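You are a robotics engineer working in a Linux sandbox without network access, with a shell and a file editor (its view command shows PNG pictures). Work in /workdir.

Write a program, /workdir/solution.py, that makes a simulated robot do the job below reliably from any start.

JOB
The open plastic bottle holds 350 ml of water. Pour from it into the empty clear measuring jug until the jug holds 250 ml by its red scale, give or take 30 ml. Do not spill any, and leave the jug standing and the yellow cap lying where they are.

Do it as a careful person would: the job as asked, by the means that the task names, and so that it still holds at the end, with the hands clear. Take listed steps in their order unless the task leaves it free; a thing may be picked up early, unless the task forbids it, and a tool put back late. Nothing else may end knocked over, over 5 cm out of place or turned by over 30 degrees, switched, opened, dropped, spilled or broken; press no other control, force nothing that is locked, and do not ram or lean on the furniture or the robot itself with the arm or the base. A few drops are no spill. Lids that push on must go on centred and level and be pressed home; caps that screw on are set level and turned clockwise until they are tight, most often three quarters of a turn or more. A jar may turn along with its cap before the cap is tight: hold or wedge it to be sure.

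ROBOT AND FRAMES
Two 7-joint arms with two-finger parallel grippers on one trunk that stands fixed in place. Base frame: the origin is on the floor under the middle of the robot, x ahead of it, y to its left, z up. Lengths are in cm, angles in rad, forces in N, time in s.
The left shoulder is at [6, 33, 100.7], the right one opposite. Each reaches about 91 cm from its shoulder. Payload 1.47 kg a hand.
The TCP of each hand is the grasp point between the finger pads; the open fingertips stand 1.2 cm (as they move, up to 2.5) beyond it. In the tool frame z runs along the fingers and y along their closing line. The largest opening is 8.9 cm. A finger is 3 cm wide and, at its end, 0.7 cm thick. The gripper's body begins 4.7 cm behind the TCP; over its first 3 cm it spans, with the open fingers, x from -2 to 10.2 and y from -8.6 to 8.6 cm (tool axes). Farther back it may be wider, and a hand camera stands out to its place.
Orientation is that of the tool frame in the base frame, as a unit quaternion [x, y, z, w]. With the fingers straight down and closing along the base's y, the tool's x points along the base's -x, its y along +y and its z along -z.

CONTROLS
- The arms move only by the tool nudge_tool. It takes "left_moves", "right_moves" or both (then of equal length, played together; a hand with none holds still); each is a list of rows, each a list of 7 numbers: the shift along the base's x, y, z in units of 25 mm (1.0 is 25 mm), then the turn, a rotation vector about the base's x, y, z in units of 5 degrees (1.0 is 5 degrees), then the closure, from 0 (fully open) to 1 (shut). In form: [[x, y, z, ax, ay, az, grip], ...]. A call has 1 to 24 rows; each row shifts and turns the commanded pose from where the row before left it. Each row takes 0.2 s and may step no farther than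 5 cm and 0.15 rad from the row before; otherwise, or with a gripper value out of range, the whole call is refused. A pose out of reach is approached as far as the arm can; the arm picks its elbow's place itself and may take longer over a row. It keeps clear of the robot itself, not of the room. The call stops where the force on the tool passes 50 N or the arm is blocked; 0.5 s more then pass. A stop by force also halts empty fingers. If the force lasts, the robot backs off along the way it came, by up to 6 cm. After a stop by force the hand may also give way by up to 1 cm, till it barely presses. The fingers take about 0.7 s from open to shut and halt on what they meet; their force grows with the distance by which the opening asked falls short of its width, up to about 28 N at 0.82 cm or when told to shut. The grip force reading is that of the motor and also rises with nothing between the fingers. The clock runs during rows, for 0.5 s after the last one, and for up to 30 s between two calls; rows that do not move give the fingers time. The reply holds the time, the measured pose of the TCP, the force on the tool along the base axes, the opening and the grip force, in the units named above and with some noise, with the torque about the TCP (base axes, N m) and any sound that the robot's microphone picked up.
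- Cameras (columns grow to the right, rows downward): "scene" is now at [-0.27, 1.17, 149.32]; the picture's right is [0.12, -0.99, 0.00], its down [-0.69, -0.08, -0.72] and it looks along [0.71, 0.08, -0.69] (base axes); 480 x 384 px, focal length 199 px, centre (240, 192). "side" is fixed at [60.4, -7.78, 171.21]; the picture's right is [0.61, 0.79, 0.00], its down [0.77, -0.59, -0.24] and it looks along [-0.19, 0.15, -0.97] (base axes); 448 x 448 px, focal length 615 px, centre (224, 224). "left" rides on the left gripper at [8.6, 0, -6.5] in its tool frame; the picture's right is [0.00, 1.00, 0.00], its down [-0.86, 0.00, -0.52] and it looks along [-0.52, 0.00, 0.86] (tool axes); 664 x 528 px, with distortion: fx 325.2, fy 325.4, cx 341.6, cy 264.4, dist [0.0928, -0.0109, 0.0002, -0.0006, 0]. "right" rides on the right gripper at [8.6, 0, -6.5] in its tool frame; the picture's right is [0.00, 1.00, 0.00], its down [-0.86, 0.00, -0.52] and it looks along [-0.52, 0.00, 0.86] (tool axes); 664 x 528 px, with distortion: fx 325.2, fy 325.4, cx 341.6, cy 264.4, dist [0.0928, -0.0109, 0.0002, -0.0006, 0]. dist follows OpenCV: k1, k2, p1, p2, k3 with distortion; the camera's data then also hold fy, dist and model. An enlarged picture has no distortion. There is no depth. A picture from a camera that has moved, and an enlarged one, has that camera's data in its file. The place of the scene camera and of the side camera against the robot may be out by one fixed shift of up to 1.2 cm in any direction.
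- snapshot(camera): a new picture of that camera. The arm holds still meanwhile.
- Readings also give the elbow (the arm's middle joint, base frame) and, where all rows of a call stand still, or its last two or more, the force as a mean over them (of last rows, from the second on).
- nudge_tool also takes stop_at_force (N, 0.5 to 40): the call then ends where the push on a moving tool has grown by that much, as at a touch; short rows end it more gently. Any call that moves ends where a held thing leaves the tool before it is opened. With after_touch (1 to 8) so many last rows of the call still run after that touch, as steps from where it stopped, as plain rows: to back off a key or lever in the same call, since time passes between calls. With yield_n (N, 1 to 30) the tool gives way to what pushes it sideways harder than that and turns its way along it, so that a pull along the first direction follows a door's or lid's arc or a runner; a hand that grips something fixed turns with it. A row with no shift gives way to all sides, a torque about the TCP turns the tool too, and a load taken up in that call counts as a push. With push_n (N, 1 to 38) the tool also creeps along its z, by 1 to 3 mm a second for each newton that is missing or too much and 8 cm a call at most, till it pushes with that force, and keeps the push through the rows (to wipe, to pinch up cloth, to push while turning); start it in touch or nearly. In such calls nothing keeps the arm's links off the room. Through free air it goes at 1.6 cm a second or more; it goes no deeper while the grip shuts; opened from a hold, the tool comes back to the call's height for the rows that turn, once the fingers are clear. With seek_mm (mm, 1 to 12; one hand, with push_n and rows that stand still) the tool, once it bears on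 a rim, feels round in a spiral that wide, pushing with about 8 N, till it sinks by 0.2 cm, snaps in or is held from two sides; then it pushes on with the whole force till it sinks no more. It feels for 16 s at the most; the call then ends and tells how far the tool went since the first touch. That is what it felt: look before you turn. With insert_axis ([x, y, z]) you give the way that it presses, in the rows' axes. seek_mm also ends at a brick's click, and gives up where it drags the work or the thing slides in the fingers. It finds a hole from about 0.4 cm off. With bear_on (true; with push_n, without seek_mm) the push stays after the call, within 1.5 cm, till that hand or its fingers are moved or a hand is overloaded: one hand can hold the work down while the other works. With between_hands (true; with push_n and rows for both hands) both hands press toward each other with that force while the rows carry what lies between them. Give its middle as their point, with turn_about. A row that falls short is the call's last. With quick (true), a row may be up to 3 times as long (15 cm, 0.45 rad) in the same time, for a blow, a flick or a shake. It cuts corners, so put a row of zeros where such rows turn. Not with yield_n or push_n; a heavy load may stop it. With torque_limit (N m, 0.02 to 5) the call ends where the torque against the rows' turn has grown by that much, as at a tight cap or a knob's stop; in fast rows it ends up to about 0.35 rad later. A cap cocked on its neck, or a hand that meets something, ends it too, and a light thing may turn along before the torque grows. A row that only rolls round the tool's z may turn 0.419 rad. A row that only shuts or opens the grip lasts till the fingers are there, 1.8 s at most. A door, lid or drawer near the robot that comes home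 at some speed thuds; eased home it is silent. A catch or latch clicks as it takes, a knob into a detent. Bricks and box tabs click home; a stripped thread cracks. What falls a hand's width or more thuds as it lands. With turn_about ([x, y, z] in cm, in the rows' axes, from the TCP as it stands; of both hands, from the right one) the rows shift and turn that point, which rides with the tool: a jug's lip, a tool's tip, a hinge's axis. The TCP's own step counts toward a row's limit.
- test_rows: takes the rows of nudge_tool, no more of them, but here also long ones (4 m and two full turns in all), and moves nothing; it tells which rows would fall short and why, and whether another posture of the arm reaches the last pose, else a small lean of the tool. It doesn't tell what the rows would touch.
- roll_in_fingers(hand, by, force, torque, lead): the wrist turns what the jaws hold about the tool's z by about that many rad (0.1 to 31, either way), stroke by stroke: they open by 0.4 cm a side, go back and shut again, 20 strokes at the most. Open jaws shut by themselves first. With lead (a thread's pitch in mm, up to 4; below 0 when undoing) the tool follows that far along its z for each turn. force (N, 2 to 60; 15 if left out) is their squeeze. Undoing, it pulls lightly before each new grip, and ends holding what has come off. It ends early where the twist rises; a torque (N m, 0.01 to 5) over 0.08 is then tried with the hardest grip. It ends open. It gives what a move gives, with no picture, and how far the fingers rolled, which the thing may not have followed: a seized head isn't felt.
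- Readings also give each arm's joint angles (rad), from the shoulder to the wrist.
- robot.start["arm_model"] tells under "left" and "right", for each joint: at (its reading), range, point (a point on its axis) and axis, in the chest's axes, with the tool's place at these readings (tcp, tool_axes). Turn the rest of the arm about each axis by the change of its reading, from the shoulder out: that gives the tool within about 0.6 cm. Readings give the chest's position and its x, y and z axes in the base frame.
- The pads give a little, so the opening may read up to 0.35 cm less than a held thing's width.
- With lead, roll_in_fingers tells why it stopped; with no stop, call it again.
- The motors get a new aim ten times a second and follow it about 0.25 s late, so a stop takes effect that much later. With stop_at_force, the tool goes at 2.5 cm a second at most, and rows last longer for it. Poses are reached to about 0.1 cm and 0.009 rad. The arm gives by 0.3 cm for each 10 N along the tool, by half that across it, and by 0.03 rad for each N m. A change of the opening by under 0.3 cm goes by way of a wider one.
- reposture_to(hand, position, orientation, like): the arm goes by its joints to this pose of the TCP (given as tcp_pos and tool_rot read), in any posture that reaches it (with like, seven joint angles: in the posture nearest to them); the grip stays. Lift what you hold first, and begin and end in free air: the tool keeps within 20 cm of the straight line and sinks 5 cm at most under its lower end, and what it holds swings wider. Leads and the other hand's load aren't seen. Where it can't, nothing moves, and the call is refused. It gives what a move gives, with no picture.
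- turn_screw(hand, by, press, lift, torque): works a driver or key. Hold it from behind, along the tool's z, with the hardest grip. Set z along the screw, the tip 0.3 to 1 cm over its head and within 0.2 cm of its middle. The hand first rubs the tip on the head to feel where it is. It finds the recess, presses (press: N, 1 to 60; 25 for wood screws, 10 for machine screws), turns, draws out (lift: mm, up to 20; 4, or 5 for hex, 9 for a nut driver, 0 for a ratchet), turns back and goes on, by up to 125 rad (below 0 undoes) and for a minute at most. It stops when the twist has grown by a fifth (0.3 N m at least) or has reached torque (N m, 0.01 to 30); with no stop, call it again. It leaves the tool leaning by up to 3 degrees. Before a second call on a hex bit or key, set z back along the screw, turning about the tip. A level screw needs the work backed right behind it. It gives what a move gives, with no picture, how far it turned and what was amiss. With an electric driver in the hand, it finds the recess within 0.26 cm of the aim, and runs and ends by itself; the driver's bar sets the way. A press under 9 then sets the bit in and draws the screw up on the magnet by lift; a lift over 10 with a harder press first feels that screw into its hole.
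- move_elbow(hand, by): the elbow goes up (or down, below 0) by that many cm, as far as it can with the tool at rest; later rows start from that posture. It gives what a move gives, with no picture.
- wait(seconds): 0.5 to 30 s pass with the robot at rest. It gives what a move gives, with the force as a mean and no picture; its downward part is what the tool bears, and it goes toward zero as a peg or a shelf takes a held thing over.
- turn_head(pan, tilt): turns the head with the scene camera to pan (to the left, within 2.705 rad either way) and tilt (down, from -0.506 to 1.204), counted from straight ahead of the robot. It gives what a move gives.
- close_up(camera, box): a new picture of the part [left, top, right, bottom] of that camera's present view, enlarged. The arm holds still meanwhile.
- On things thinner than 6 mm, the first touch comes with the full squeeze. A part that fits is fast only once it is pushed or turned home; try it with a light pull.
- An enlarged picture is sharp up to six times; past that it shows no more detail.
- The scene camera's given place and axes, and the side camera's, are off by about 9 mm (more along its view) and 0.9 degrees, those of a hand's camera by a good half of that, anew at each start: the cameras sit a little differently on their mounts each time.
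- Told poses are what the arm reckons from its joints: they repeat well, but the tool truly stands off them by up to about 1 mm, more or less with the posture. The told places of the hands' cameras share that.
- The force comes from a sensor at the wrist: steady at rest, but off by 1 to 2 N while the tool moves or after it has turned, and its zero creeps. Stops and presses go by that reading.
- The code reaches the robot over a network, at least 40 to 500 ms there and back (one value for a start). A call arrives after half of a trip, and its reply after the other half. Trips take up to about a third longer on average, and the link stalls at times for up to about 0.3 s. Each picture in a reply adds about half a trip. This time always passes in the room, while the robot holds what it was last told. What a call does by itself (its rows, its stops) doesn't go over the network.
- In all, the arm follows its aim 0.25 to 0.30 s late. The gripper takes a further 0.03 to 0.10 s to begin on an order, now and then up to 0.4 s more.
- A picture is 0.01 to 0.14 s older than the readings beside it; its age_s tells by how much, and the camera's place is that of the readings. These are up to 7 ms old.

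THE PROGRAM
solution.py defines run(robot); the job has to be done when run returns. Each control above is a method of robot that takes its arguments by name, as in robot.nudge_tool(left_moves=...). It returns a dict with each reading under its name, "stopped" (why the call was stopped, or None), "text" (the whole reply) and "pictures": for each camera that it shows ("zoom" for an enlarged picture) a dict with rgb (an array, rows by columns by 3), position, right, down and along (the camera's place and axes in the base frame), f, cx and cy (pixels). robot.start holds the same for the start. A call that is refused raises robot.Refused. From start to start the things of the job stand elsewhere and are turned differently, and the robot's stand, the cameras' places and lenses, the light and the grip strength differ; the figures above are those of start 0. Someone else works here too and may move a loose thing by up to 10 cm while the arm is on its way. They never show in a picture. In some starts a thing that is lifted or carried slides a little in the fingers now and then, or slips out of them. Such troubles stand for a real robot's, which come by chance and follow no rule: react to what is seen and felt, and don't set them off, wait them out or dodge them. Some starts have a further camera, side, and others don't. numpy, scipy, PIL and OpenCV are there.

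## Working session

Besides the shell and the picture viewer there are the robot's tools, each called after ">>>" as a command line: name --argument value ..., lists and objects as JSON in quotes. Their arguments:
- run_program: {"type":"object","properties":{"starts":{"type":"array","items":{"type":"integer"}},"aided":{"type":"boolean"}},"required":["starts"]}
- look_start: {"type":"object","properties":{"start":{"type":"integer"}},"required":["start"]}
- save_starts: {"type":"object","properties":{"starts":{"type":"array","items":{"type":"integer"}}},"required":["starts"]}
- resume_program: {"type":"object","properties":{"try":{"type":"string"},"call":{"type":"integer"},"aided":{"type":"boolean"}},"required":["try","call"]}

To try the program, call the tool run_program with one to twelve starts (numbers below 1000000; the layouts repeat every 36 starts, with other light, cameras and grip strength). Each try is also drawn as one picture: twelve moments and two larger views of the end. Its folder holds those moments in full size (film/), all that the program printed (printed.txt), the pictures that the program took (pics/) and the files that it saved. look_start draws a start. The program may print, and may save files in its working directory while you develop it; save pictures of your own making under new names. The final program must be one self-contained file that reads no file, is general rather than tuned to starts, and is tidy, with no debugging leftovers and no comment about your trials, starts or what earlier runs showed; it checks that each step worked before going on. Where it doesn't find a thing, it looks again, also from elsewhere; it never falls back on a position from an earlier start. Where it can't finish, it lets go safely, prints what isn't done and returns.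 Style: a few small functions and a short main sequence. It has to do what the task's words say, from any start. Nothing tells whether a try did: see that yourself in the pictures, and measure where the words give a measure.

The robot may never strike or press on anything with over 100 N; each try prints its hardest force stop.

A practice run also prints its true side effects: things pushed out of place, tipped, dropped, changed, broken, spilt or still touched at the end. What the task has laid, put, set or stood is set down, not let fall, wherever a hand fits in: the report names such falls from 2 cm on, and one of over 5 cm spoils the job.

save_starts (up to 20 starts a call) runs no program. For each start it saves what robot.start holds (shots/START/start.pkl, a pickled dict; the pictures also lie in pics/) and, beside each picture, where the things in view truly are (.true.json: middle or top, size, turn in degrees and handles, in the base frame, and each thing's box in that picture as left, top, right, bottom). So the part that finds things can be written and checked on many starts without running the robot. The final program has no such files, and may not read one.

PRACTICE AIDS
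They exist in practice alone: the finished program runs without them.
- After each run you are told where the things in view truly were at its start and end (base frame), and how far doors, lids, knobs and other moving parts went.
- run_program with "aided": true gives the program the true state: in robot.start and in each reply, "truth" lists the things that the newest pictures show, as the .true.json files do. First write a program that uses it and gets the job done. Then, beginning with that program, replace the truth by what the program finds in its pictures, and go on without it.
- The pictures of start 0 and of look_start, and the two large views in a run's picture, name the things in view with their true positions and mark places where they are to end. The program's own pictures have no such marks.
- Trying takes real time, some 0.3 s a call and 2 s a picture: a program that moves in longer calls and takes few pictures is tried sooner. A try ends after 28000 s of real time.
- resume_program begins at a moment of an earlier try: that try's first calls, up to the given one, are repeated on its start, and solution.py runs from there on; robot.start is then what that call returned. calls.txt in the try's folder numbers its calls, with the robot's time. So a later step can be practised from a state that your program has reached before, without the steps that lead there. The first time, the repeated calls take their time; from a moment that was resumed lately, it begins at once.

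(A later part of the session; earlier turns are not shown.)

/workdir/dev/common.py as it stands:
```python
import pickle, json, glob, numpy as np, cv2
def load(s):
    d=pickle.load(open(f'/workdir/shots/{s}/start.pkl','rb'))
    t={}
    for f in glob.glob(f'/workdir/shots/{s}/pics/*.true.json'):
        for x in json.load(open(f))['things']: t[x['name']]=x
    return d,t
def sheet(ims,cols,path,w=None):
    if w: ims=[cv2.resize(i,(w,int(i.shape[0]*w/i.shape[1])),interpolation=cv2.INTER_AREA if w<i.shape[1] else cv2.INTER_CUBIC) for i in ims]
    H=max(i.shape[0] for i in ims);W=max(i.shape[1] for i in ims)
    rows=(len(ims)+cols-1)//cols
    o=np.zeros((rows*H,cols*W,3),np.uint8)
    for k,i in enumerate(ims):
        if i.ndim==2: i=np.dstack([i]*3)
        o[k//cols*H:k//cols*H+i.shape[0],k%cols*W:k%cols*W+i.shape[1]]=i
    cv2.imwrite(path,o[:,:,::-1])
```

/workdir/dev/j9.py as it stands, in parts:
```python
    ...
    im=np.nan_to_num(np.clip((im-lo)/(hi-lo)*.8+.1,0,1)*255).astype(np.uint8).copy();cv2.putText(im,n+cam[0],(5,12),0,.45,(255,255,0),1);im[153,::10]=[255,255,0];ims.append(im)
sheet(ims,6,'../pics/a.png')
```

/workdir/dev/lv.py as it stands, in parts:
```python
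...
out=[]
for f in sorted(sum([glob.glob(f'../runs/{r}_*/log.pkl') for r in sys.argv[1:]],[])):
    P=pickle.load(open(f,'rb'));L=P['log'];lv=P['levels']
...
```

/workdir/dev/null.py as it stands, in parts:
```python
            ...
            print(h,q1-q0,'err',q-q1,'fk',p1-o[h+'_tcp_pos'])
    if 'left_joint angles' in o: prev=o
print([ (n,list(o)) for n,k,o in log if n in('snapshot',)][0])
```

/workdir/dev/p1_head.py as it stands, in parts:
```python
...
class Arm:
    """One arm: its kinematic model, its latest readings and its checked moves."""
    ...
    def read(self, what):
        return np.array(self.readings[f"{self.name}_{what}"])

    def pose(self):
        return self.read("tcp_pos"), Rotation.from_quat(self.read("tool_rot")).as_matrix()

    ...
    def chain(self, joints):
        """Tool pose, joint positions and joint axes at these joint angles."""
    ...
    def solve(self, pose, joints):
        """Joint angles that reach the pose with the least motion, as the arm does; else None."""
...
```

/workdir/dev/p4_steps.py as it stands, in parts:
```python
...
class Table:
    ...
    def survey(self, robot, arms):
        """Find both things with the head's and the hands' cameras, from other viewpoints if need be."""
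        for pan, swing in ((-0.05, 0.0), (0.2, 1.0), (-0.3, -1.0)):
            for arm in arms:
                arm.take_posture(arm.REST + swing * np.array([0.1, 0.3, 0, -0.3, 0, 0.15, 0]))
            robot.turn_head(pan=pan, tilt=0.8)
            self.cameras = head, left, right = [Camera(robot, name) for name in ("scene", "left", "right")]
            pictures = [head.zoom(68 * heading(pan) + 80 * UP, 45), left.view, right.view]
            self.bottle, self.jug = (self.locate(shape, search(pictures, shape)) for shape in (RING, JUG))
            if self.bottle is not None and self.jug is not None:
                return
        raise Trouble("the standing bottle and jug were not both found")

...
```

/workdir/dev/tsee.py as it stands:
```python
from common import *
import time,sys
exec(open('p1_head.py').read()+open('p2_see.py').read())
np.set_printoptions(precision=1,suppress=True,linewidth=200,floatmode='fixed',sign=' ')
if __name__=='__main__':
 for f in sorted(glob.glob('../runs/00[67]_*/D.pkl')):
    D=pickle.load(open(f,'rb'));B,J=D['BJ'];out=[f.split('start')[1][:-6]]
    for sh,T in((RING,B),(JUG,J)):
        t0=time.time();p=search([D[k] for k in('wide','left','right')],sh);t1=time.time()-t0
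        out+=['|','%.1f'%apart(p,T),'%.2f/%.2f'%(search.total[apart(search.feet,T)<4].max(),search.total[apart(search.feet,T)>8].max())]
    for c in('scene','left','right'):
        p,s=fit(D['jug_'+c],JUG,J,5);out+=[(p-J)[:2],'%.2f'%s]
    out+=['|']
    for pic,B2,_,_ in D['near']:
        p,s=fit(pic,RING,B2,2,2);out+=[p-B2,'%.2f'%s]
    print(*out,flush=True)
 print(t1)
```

View /workdir/runs/015_start173/film.png

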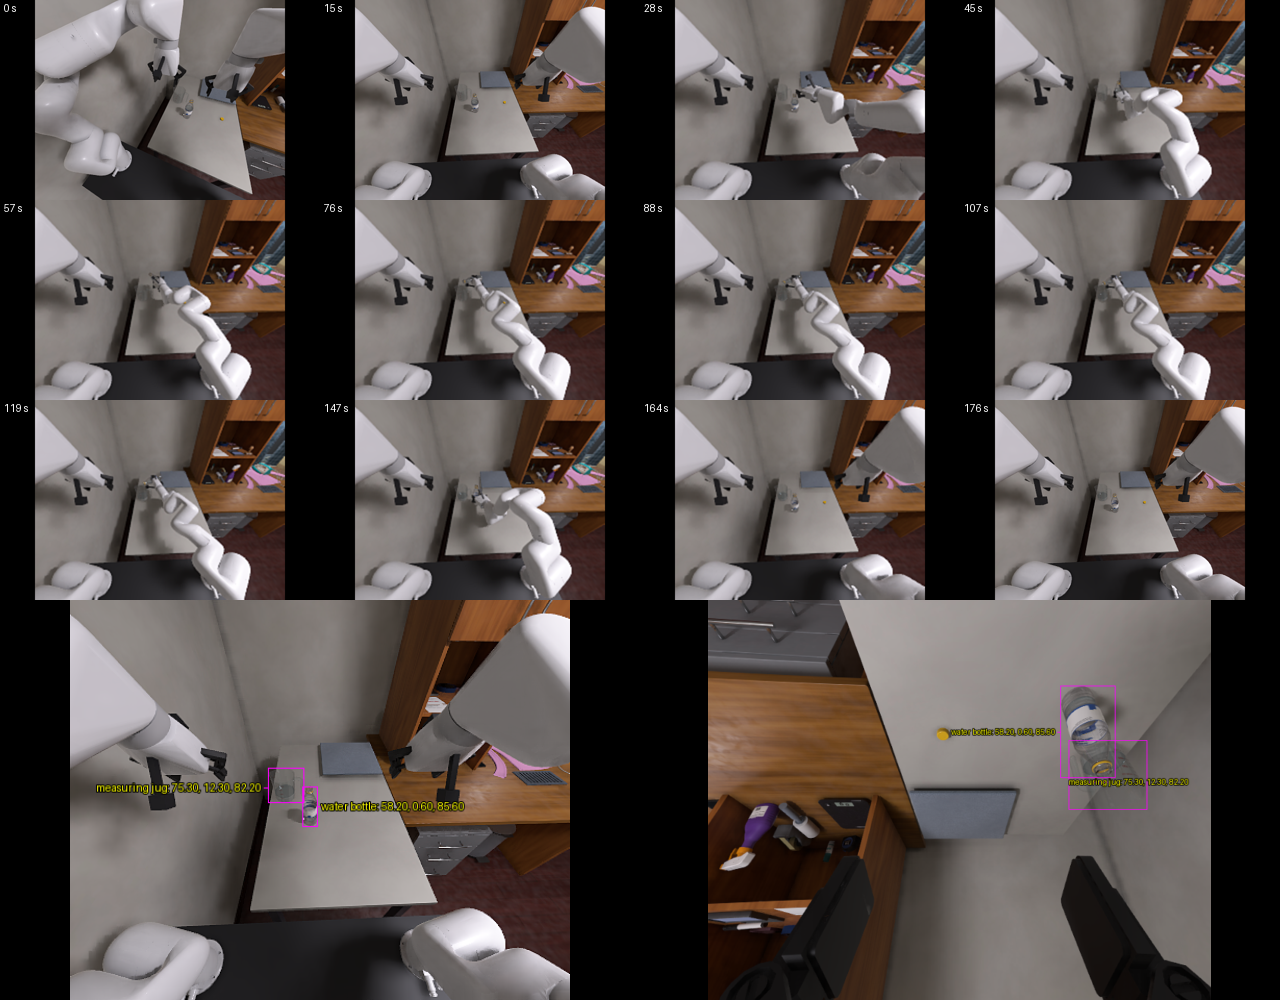

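View /workdir/pics/a.png

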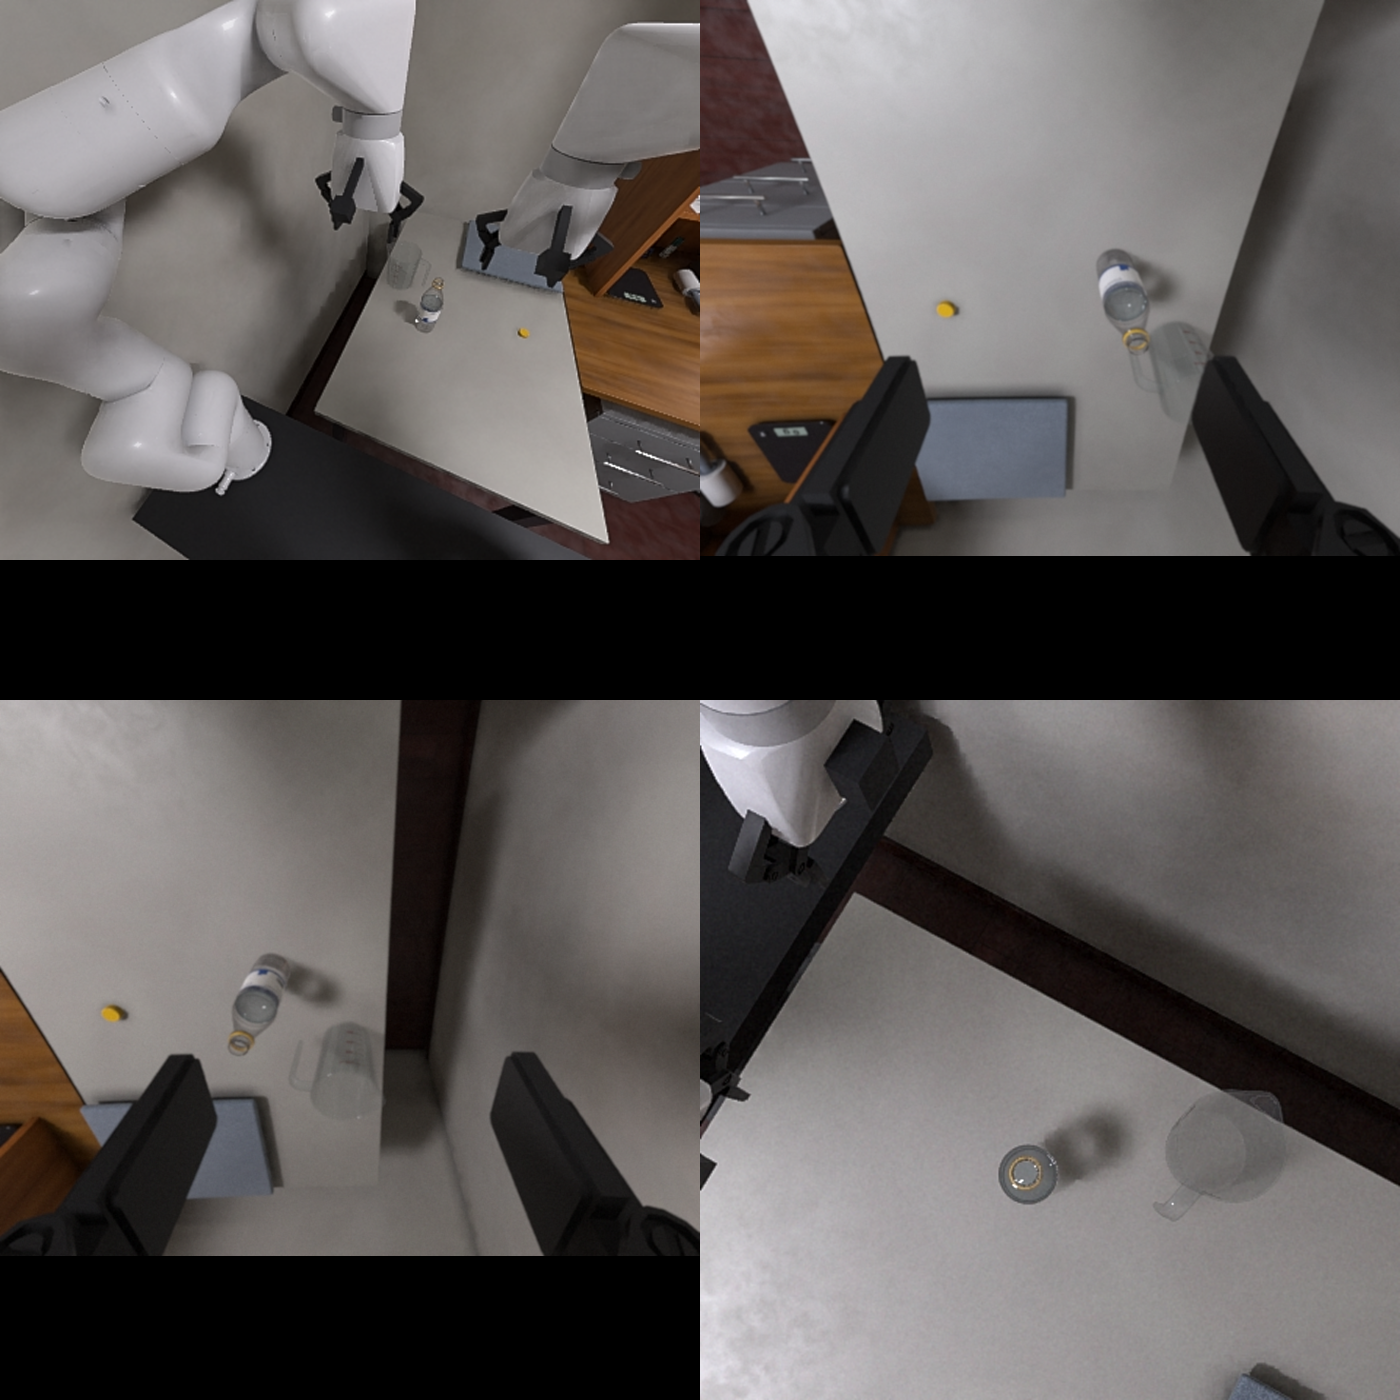

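```bash
cd /workdir/dev; cat > lean.py <<'E'
from common import *
import sys,re,collections
C=collections.Counter()
for f in sorted(sum([glob.glob(f'../runs/{r}_*/log.pkl') for r in sys.argv[1:]],[])):
    L=pickle.load(open(f,'rb'))['log']
    for n,(name,k,o) in enumerate(L):
        for l in o['text'].split('\n'):
            if not re.match(r'(left_|right_|time|chest|head)',l): C[re.sub(r'-?[0-9.]+','#',l)[:110]]+=1
            if 'leant' in l: print(f[8:-8],n,name,l)
for k,v in C.most_common(40): print(v,k)
E
python lean.py 009 010 011 012 013 014 015; python - <<'E'
from common import *
ims=[]
for s in range(36):
    d,t=load(s);im=d['pictures']['scene']['rgb'].copy();cv2.putText(im,str(s),(5,40),0,1.5,(255,0,0),3);ims.append(im)
    print(s,d['left_elbow'],d['left_joint angles'][:4],d['right_elbow'],d['right_joint angles'][:4])
sheet(ims,6,'../pics/a.png',w=320)
E
```

```text
015_start173 2 reposture_to the left forearm leant on something, up to 32 N
015_start173 3 reposture_to the left forearm leant on something, up to 11 N
015_start173 4 reposture_to the left forearm leant on something, up to 43 N
015_start173 6 reposture_to the left forearm leant on something, up to 31 N
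015_start173 8 reposture_to the left forearm leant on something, up to 58 N
3555 # times; it has an f, cx and cy of its own
3324 taken
1847 right joints allow a turn about the tool's z of: [#, #]
1643 left joints allow a turn about the tool's z of: [#, #]
71 stops so far: #
69 hardest press of base, trunk or arm so far: # N
63 stopped in row # (right hand): the force on the tool changed by as much as was asked; the commanded pose now l
40 stopped in row # (left hand): the force on the tool changed by as much as was asked; the commanded pose now li
5 the left forearm leant on something, up to # N
2 stopped (left hand): the arm was blocked; the commanded pose is now the measured one
2 stopped (left hand): the arm was blocked (forearm on something outside); the commanded pose is now the measure
1 right hand out of reach, approached as far as the arm can: row # (row #: joint # at its end (# is at the shoul
0 [4.18, 37.49, 130.11] [0.913, -0.328, -0.258, 1.796] [4.3, -40.4, 129.5] [1.077, -0.412, -0.386, 1.785]
1 [2.1, 49.91, 124.89] [1.218, -0.78, -0.426, 1.915] [6.49, -32.79, 130.5] [0.696, -0.161, -0.04, 1.555]
2 [3.58, 41.59, 129.1] [1.07, -0.463, -0.391, 1.96] [4.6, -37.11, 130.21] [0.918, -0.311, -0.251, 1.869]
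3 [4.3, 41.58, 129.21] [1.127, -0.45, -0.419, 1.642] [5.79, -39.49, 129.81] [1.18, -0.365, -0.456, 1.635]
4 [1.51, 44.19, 127.92] [1.03, -0.579, -0.374, 1.984] [6.1, -36.3, 130.31] [1.028, -0.26, -0.351, 1.529]
5 [5.39, 37.88, 130.08] [1.051, -0.319, -0.365, 1.677] [4.89, -42.8, 128.79] [1.218, -0.487, -0.466, 1.684]
6 [5.0, 35.41, 130.41] [0.827, -0.257, -0.162, 1.817] [3.41, -46.4, 127.21] [1.216, -0.632, -0.436, 1.738]
7 [5.69, 41.49, 129.21] [1.243, -0.433, -0.496, 1.794] [5.1, -41.5, 129.21] [1.192, -0.442, -0.459, 1.721]
8 [4.3, 49.79, 125.2] [1.318, -0.754, -0.506, 1.995] [6.49, -32.29, 130.51] [0.6, -0.148, 0.061, 1.588]
9 [4.99, 41.71, 129.09] [1.19, -0.449, -0.461, 1.808] [4.51, -39.91, 129.61] [1.073, -0.394, -0.384, 1.857]
10 [15.99, 37.3, 128.4] [-0.099, 0.218, -0.674, 1.332] [3.31, -42.6, 128.71] [1.087, -0.501, -0.398, 1.864]
11 [3.5, 42.61, 128.81] [1.103, -0.494, -0.415, 1.932] [5.6, -35.6, 130.4] [0.901, -0.248, -0.243, 1.607]
12 [4.31, 33.91, 130.4] [0.559, -0.243, 0.019, 1.585] [5.2, -40.71, 129.41] [1.166, -0.412, -0.447, 1.826]
13 [4.38, 41.61, 129.18] [1.138, -0.45, -0.428, 1.791] [5.69, -38.49, 129.9] [1.129, -0.335, -0.417, 1.648]
14 [4.91, 44.89, 127.9] [1.274, -0.565, -0.48, 1.707] [6.31, -33.29, 130.5] [0.716, -0.176, -0.077, 1.518]
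15 [2.6, 37.79, 129.9] [0.789, -0.372, -0.183, 1.805] [5.92, -36.9, 130.22] [1.04, -0.281, -0.361, 1.553]
16 [7.6, 31.51, 130.4] [0.609, -0.105, 0.068, 1.496] [3.5, -46.2, 127.31] [1.215, -0.623, -0.442, 1.772]
17 [5.6, 37.3, 130.1] [1.045, -0.298, -0.363, 1.597] [3.49, -43.33, 128.51] [1.122, -0.518, -0.428, 1.988]
18 [3.7, 39.62, 129.6] [0.99, -0.398, -0.325, 1.913] [4.11, -40.3, 129.49] [1.056, -0.415, -0.375, 1.918]
19 [5.52, 37.98, 130.01] [1.068, -0.321, -0.382, 1.59] [5.78, -36.5, 130.31] [1.007, -0.272, -0.333, 1.581]
20 [5.8, 33.49, 130.5] [0.707, -0.194, -0.059, 1.607] [4.72, -44.41, 128.21] [1.241, -0.545, -0.483, 1.834]
21 [8.99, 30.31, 130.2] [0.632, -0.042, 0.08, 1.407] [1.31, -48.69, 125.6] [1.157, -0.744, -0.394, 1.852]
22 [5.9, 35.1, 130.41] [0.892, -0.229, -0.241, 1.532] [4.02, -44.2, 128.2] [1.194, -0.545, -0.44, 1.677]
23 [7.5, 44.09, 128.33] [1.443, -0.522, -0.593, 1.71] [4.81, -36.79, 130.19] [0.929, -0.3, -0.258, 1.855]
24 [4.49, 38.99, 129.81] [1.033, -0.367, -0.351, 1.803] [5.8, -39.4, 129.8] [1.173, -0.365, -0.452, 1.602]
25 [4.1, 37.52, 130.1] [0.902, -0.33, -0.253, 1.787] [3.9, -42.3, 128.9] [1.115, -0.482, -0.424, 1.986]
26 [3.8, 45.31, 127.72] [1.206, -0.586, -0.468, 1.925] [4.21, -40.09, 129.5] [1.059, -0.405, -0.377, 1.895]
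27 [5.91, 34.41, 130.41] [0.817, -0.213, -0.164, 1.595] [4.41, -42.19, 129.0] [1.155, -0.471, -0.44, 1.88]
28 [5.51, 37.58, 130.09] [1.045, -0.307, -0.367, 1.587] [3.4, -41.51, 129.11] [1.051, -0.461, -0.379, 1.983]
29 [-3.61, 37.4, 128.5] [0.48, -0.539, 0.096, 1.765] [7.02, -32.0, 130.41] [0.585, -0.129, 0.058, 1.463]
30 [4.5, 41.1, 129.29] [1.126, -0.433, -0.424, 1.913] [5.8, -39.5, 129.69] [1.18, -0.367, -0.456, 1.637]
31 [-0.02, 45.99, 126.77] [1.009, -0.663, -0.372, 2.091] [4.91, -35.6, 130.31] [0.831, -0.264, -0.176, 1.742]
32 [5.91, 36.9, 130.21] [1.051, -0.281, -0.363, 1.602] [6.09, -38.5, 129.9] [1.169, -0.33, -0.452, 1.567]
33 [6.81, 32.2, 130.4] [0.661, -0.14, 0.017, 1.597] [4.2, -43.7, 128.4] [1.192, -0.527, -0.447, 1.716]
34 [3.4, 39.02, 129.71] [0.93, -0.386, -0.284, 1.84] [5.1, -36.29, 130.3] [0.925, -0.278, -0.25, 1.805]
35 [5.92, 40.99, 129.4] [1.241, -0.415, -0.49, 1.681] [5.21, -41.1, 129.31] [1.185, -0.424, -0.457, 1.754]
```

View /workdir/pics/a.png

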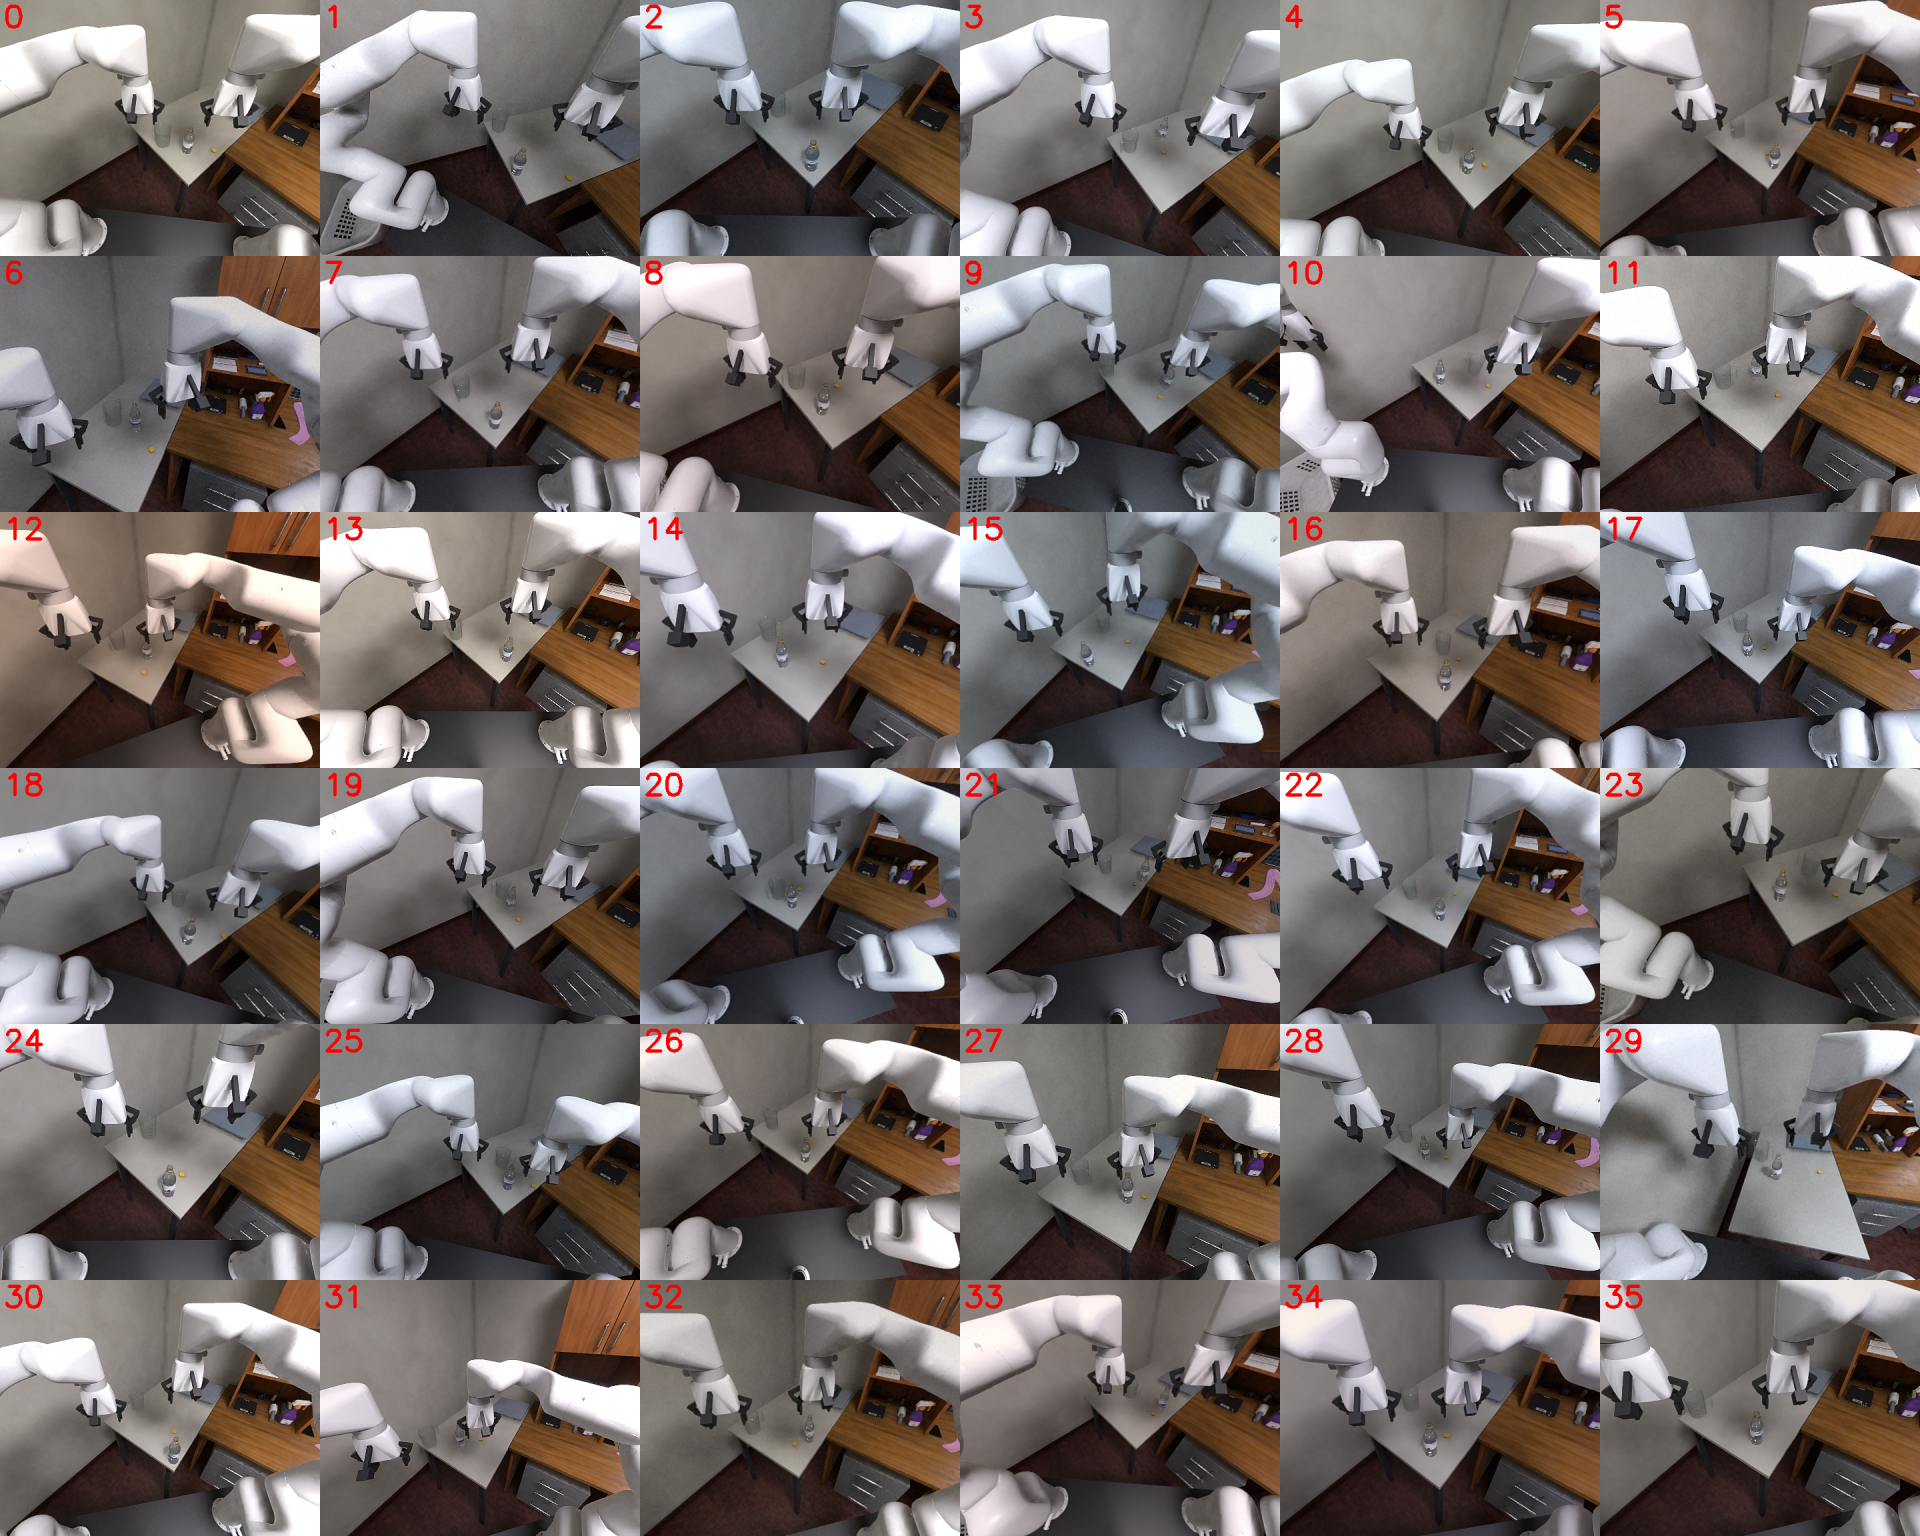

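```bash
cd /workdir/dev; cat > r1.py <<'E'
from tsee import *
exec(open('p3_plan.py').read())
np.set_printoptions(precision=2)
class R: pass
def arms(d):
    r=R();r.start=d;return [Arm(r,n) for n in('left','right')]
S=[load(s)[0] for s in range(36)]+[pickle.load(open(f,'rb'))['log'][0][2] for f in glob.glob('../runs/015*/log.pkl')+['../runs/013_start65/log.pkl']]
a,b=arms(S[0]);pose=a.chain(a.REST)[0];print(pose[0],a.chain(a.REST)[1])
for q1 in(.1,0,-.1):
    q=a.REST.copy()
    for i in range(200):
        q[0]=q1;q=a.solve(pose,q)
    print(q,a.chain(q)[1][3],b.chain(q)[1][3],a.chain(q)[1][4])
    if q1==0: NEW=q.round(2)
def wide(a,*qs):
    P=np.array([a.chain(q)[1] for x,y in zip(qs,qs[1:]) for q in np.linspace(x,y,12)]);return (P[:,3,1]*a.side).max(),(P[:,4,1]*a.side).max()
for name,rest,via in(('old',a.REST,0),('new',NEW,0),('newvia',NEW,1)):
    o=[]
    for d in S:
        for a in arms(d):
            q=a.read('joint angles');v=np.where([1,0,1,0,1,0,1],rest,q);e=a.chain(q)[1][3,1]*a.side
            w=wide(a,q,*[v]*via,rest);o.append((e,w[0]-max(e,35),w[1],*a.chain(v)[0][0]*[1,a.side,1]))
    o=np.array(o);print(name,o.min(0),o.max(0),o[o[:,0]<38.5,1].max())
# working postures
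for f in sorted(glob.glob('../runs/01[35]*/log.pkl')):
    L=pickle.load(open(f,'rb'))['log'];A={a.name:a for a in arms(L[0][2])};now=dict(L[0][2]);m={}
    for n,(name,k,o) in enumerate(L[3:]):
        if name=='reposture_to' and n>8:
            a=A[k['hand']];q=np.array(k['like']);q0=np.array(now[a.name+'_joint angles']);r=lambda q:NEW if abs(q-a.REST).max()<.1 else q
            m.setdefault(a.name+' rep',[]).append(max(wide(a,r(q0) if n>20 else NEW,r(q))))
        now.update(o)
        for h in A:
            if h+'_moves' in k: m.setdefault(h+' work',[]).append((A[h].chain(np.array(o[h+'_joint angles']))[1][3:,1]*A[h].side).max())
    print(f[8:-8],{k:round(float(max(v)),1) for k,v in m.items()})
E
python r1.py
```

```text
[  34.13   24.13  122.87] [[  6.01  33.00 100.69]
 [  6.01  33.00 100.69]
 [-15.22  37.08 120.46]
 [-11.89  35.79 124.31]
 [ 16.89  26.17 141.98]
 [ 16.89  26.17 141.98]
 [ 27.66  24.06 136.37]]
[ 0.10 -0.84  0.16  2.09  0.01  1.45 -2.90] [-12.32  34.01 124.13] [-12.30 -34.02 124.12] [  16.82   25.81  141.94]
[ 0.00 -0.85  0.20  2.09  0.07  1.45 -2.96] [-12.66  31.96 123.85] [-12.64 -31.97 123.85] [  16.73   25.36  141.89]
[-0.10 -0.87  0.24  2.09  0.13  1.46 -3.02] [-12.85  29.86 123.51] [-12.83 -29.87 123.51] [  16.67   24.90  141.86]
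old [  30.29    0.00   26.15   25.14   18.53  111.67] [  49.89    3.48   59.52   55.87   26.73  125.74] 3.4763122829143
new [ 30.29  -0.19  25.27  25.35  21.67 111.95] [  49.89    2.66   59.52   56.64   25.51  125.30] 2.660735090109945
newvia [ 30.29  -3.05  25.26  25.35  21.67 111.95] [  49.89    0.00   59.52   56.64   25.51  125.30] 0.0
013_start29 {'right rep': 36.0, 'right work': 34.9, 'left rep': 32.0}
013_start35 {'left rep': 35.8, 'left work': 32.0, 'right rep': 32.0}
013_start65 {'right rep': 36.0, 'right work': 34.9, 'left rep': 32.0}
013_start72 {'right rep': 37.4, 'right work': 37.4, 'left rep': 31.9}
013_start73 {'left rep': 38.2, 'left work': 34.1, 'right rep': 32.0}
013_start74 {'left rep': 37.6, 'left work': 38.0, 'right rep': 32.0}
013_start75 {'right rep': 33.1, 'right work': 27.0, 'left rep': 32.0}
013_start76 {'right rep': 36.4, 'right work': 34.5, 'left rep': 32.0}
013_start77 {'left rep': 37.2, 'left work': 36.0, 'right rep': 31.9}
013_start79 {'right rep': 37.8, 'right work': 31.1, 'left rep': 31.9}
013_start80 {'right rep': 36.8, 'right work': 35.7, 'left rep': 32.0}
013_start81 {'right rep': 34.5, 'right work': 32.7, 'left rep': 32.0}
015_start145 {'left rep': 38.0, 'left work': 34.4, 'right rep': 32.0}
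015_start147 {'right rep': 33.0, 'right work': 27.7, 'left rep': 32.0}
015_start153 {'right rep': 34.5, 'right work': 32.5, 'left rep': 32.0}
015_start154 {'right rep': 34.8, 'right work': 34.0, 'left rep': 32.0}
015_start155 {'right rep': 33.0, 'right work': 28.0, 'left rep': 32.0}
015_start157 {'left rep': 36.4, 'left work': 32.2, 'right rep': 32.0}
015_start160 {'right rep': 36.0, 'right work': 33.4, 'left rep': 31.9}
015_start166 {'left rep': 36.8, 'left work': 32.8, 'right rep': 32.0}
015_start173 {'right rep': 36.1, 'right work': 34.8, 'left rep': 32.0}
015_start175 {'left rep': 34.1, 'left work': 30.5, 'right rep': 32.0}
015_start178 {'left rep': 36.0, 'left work': 35.3, 'right rep': 32.0}
015_start179 {'left rep': 35.6, 'left work': 34.7, 'right rep': 32.0}
```

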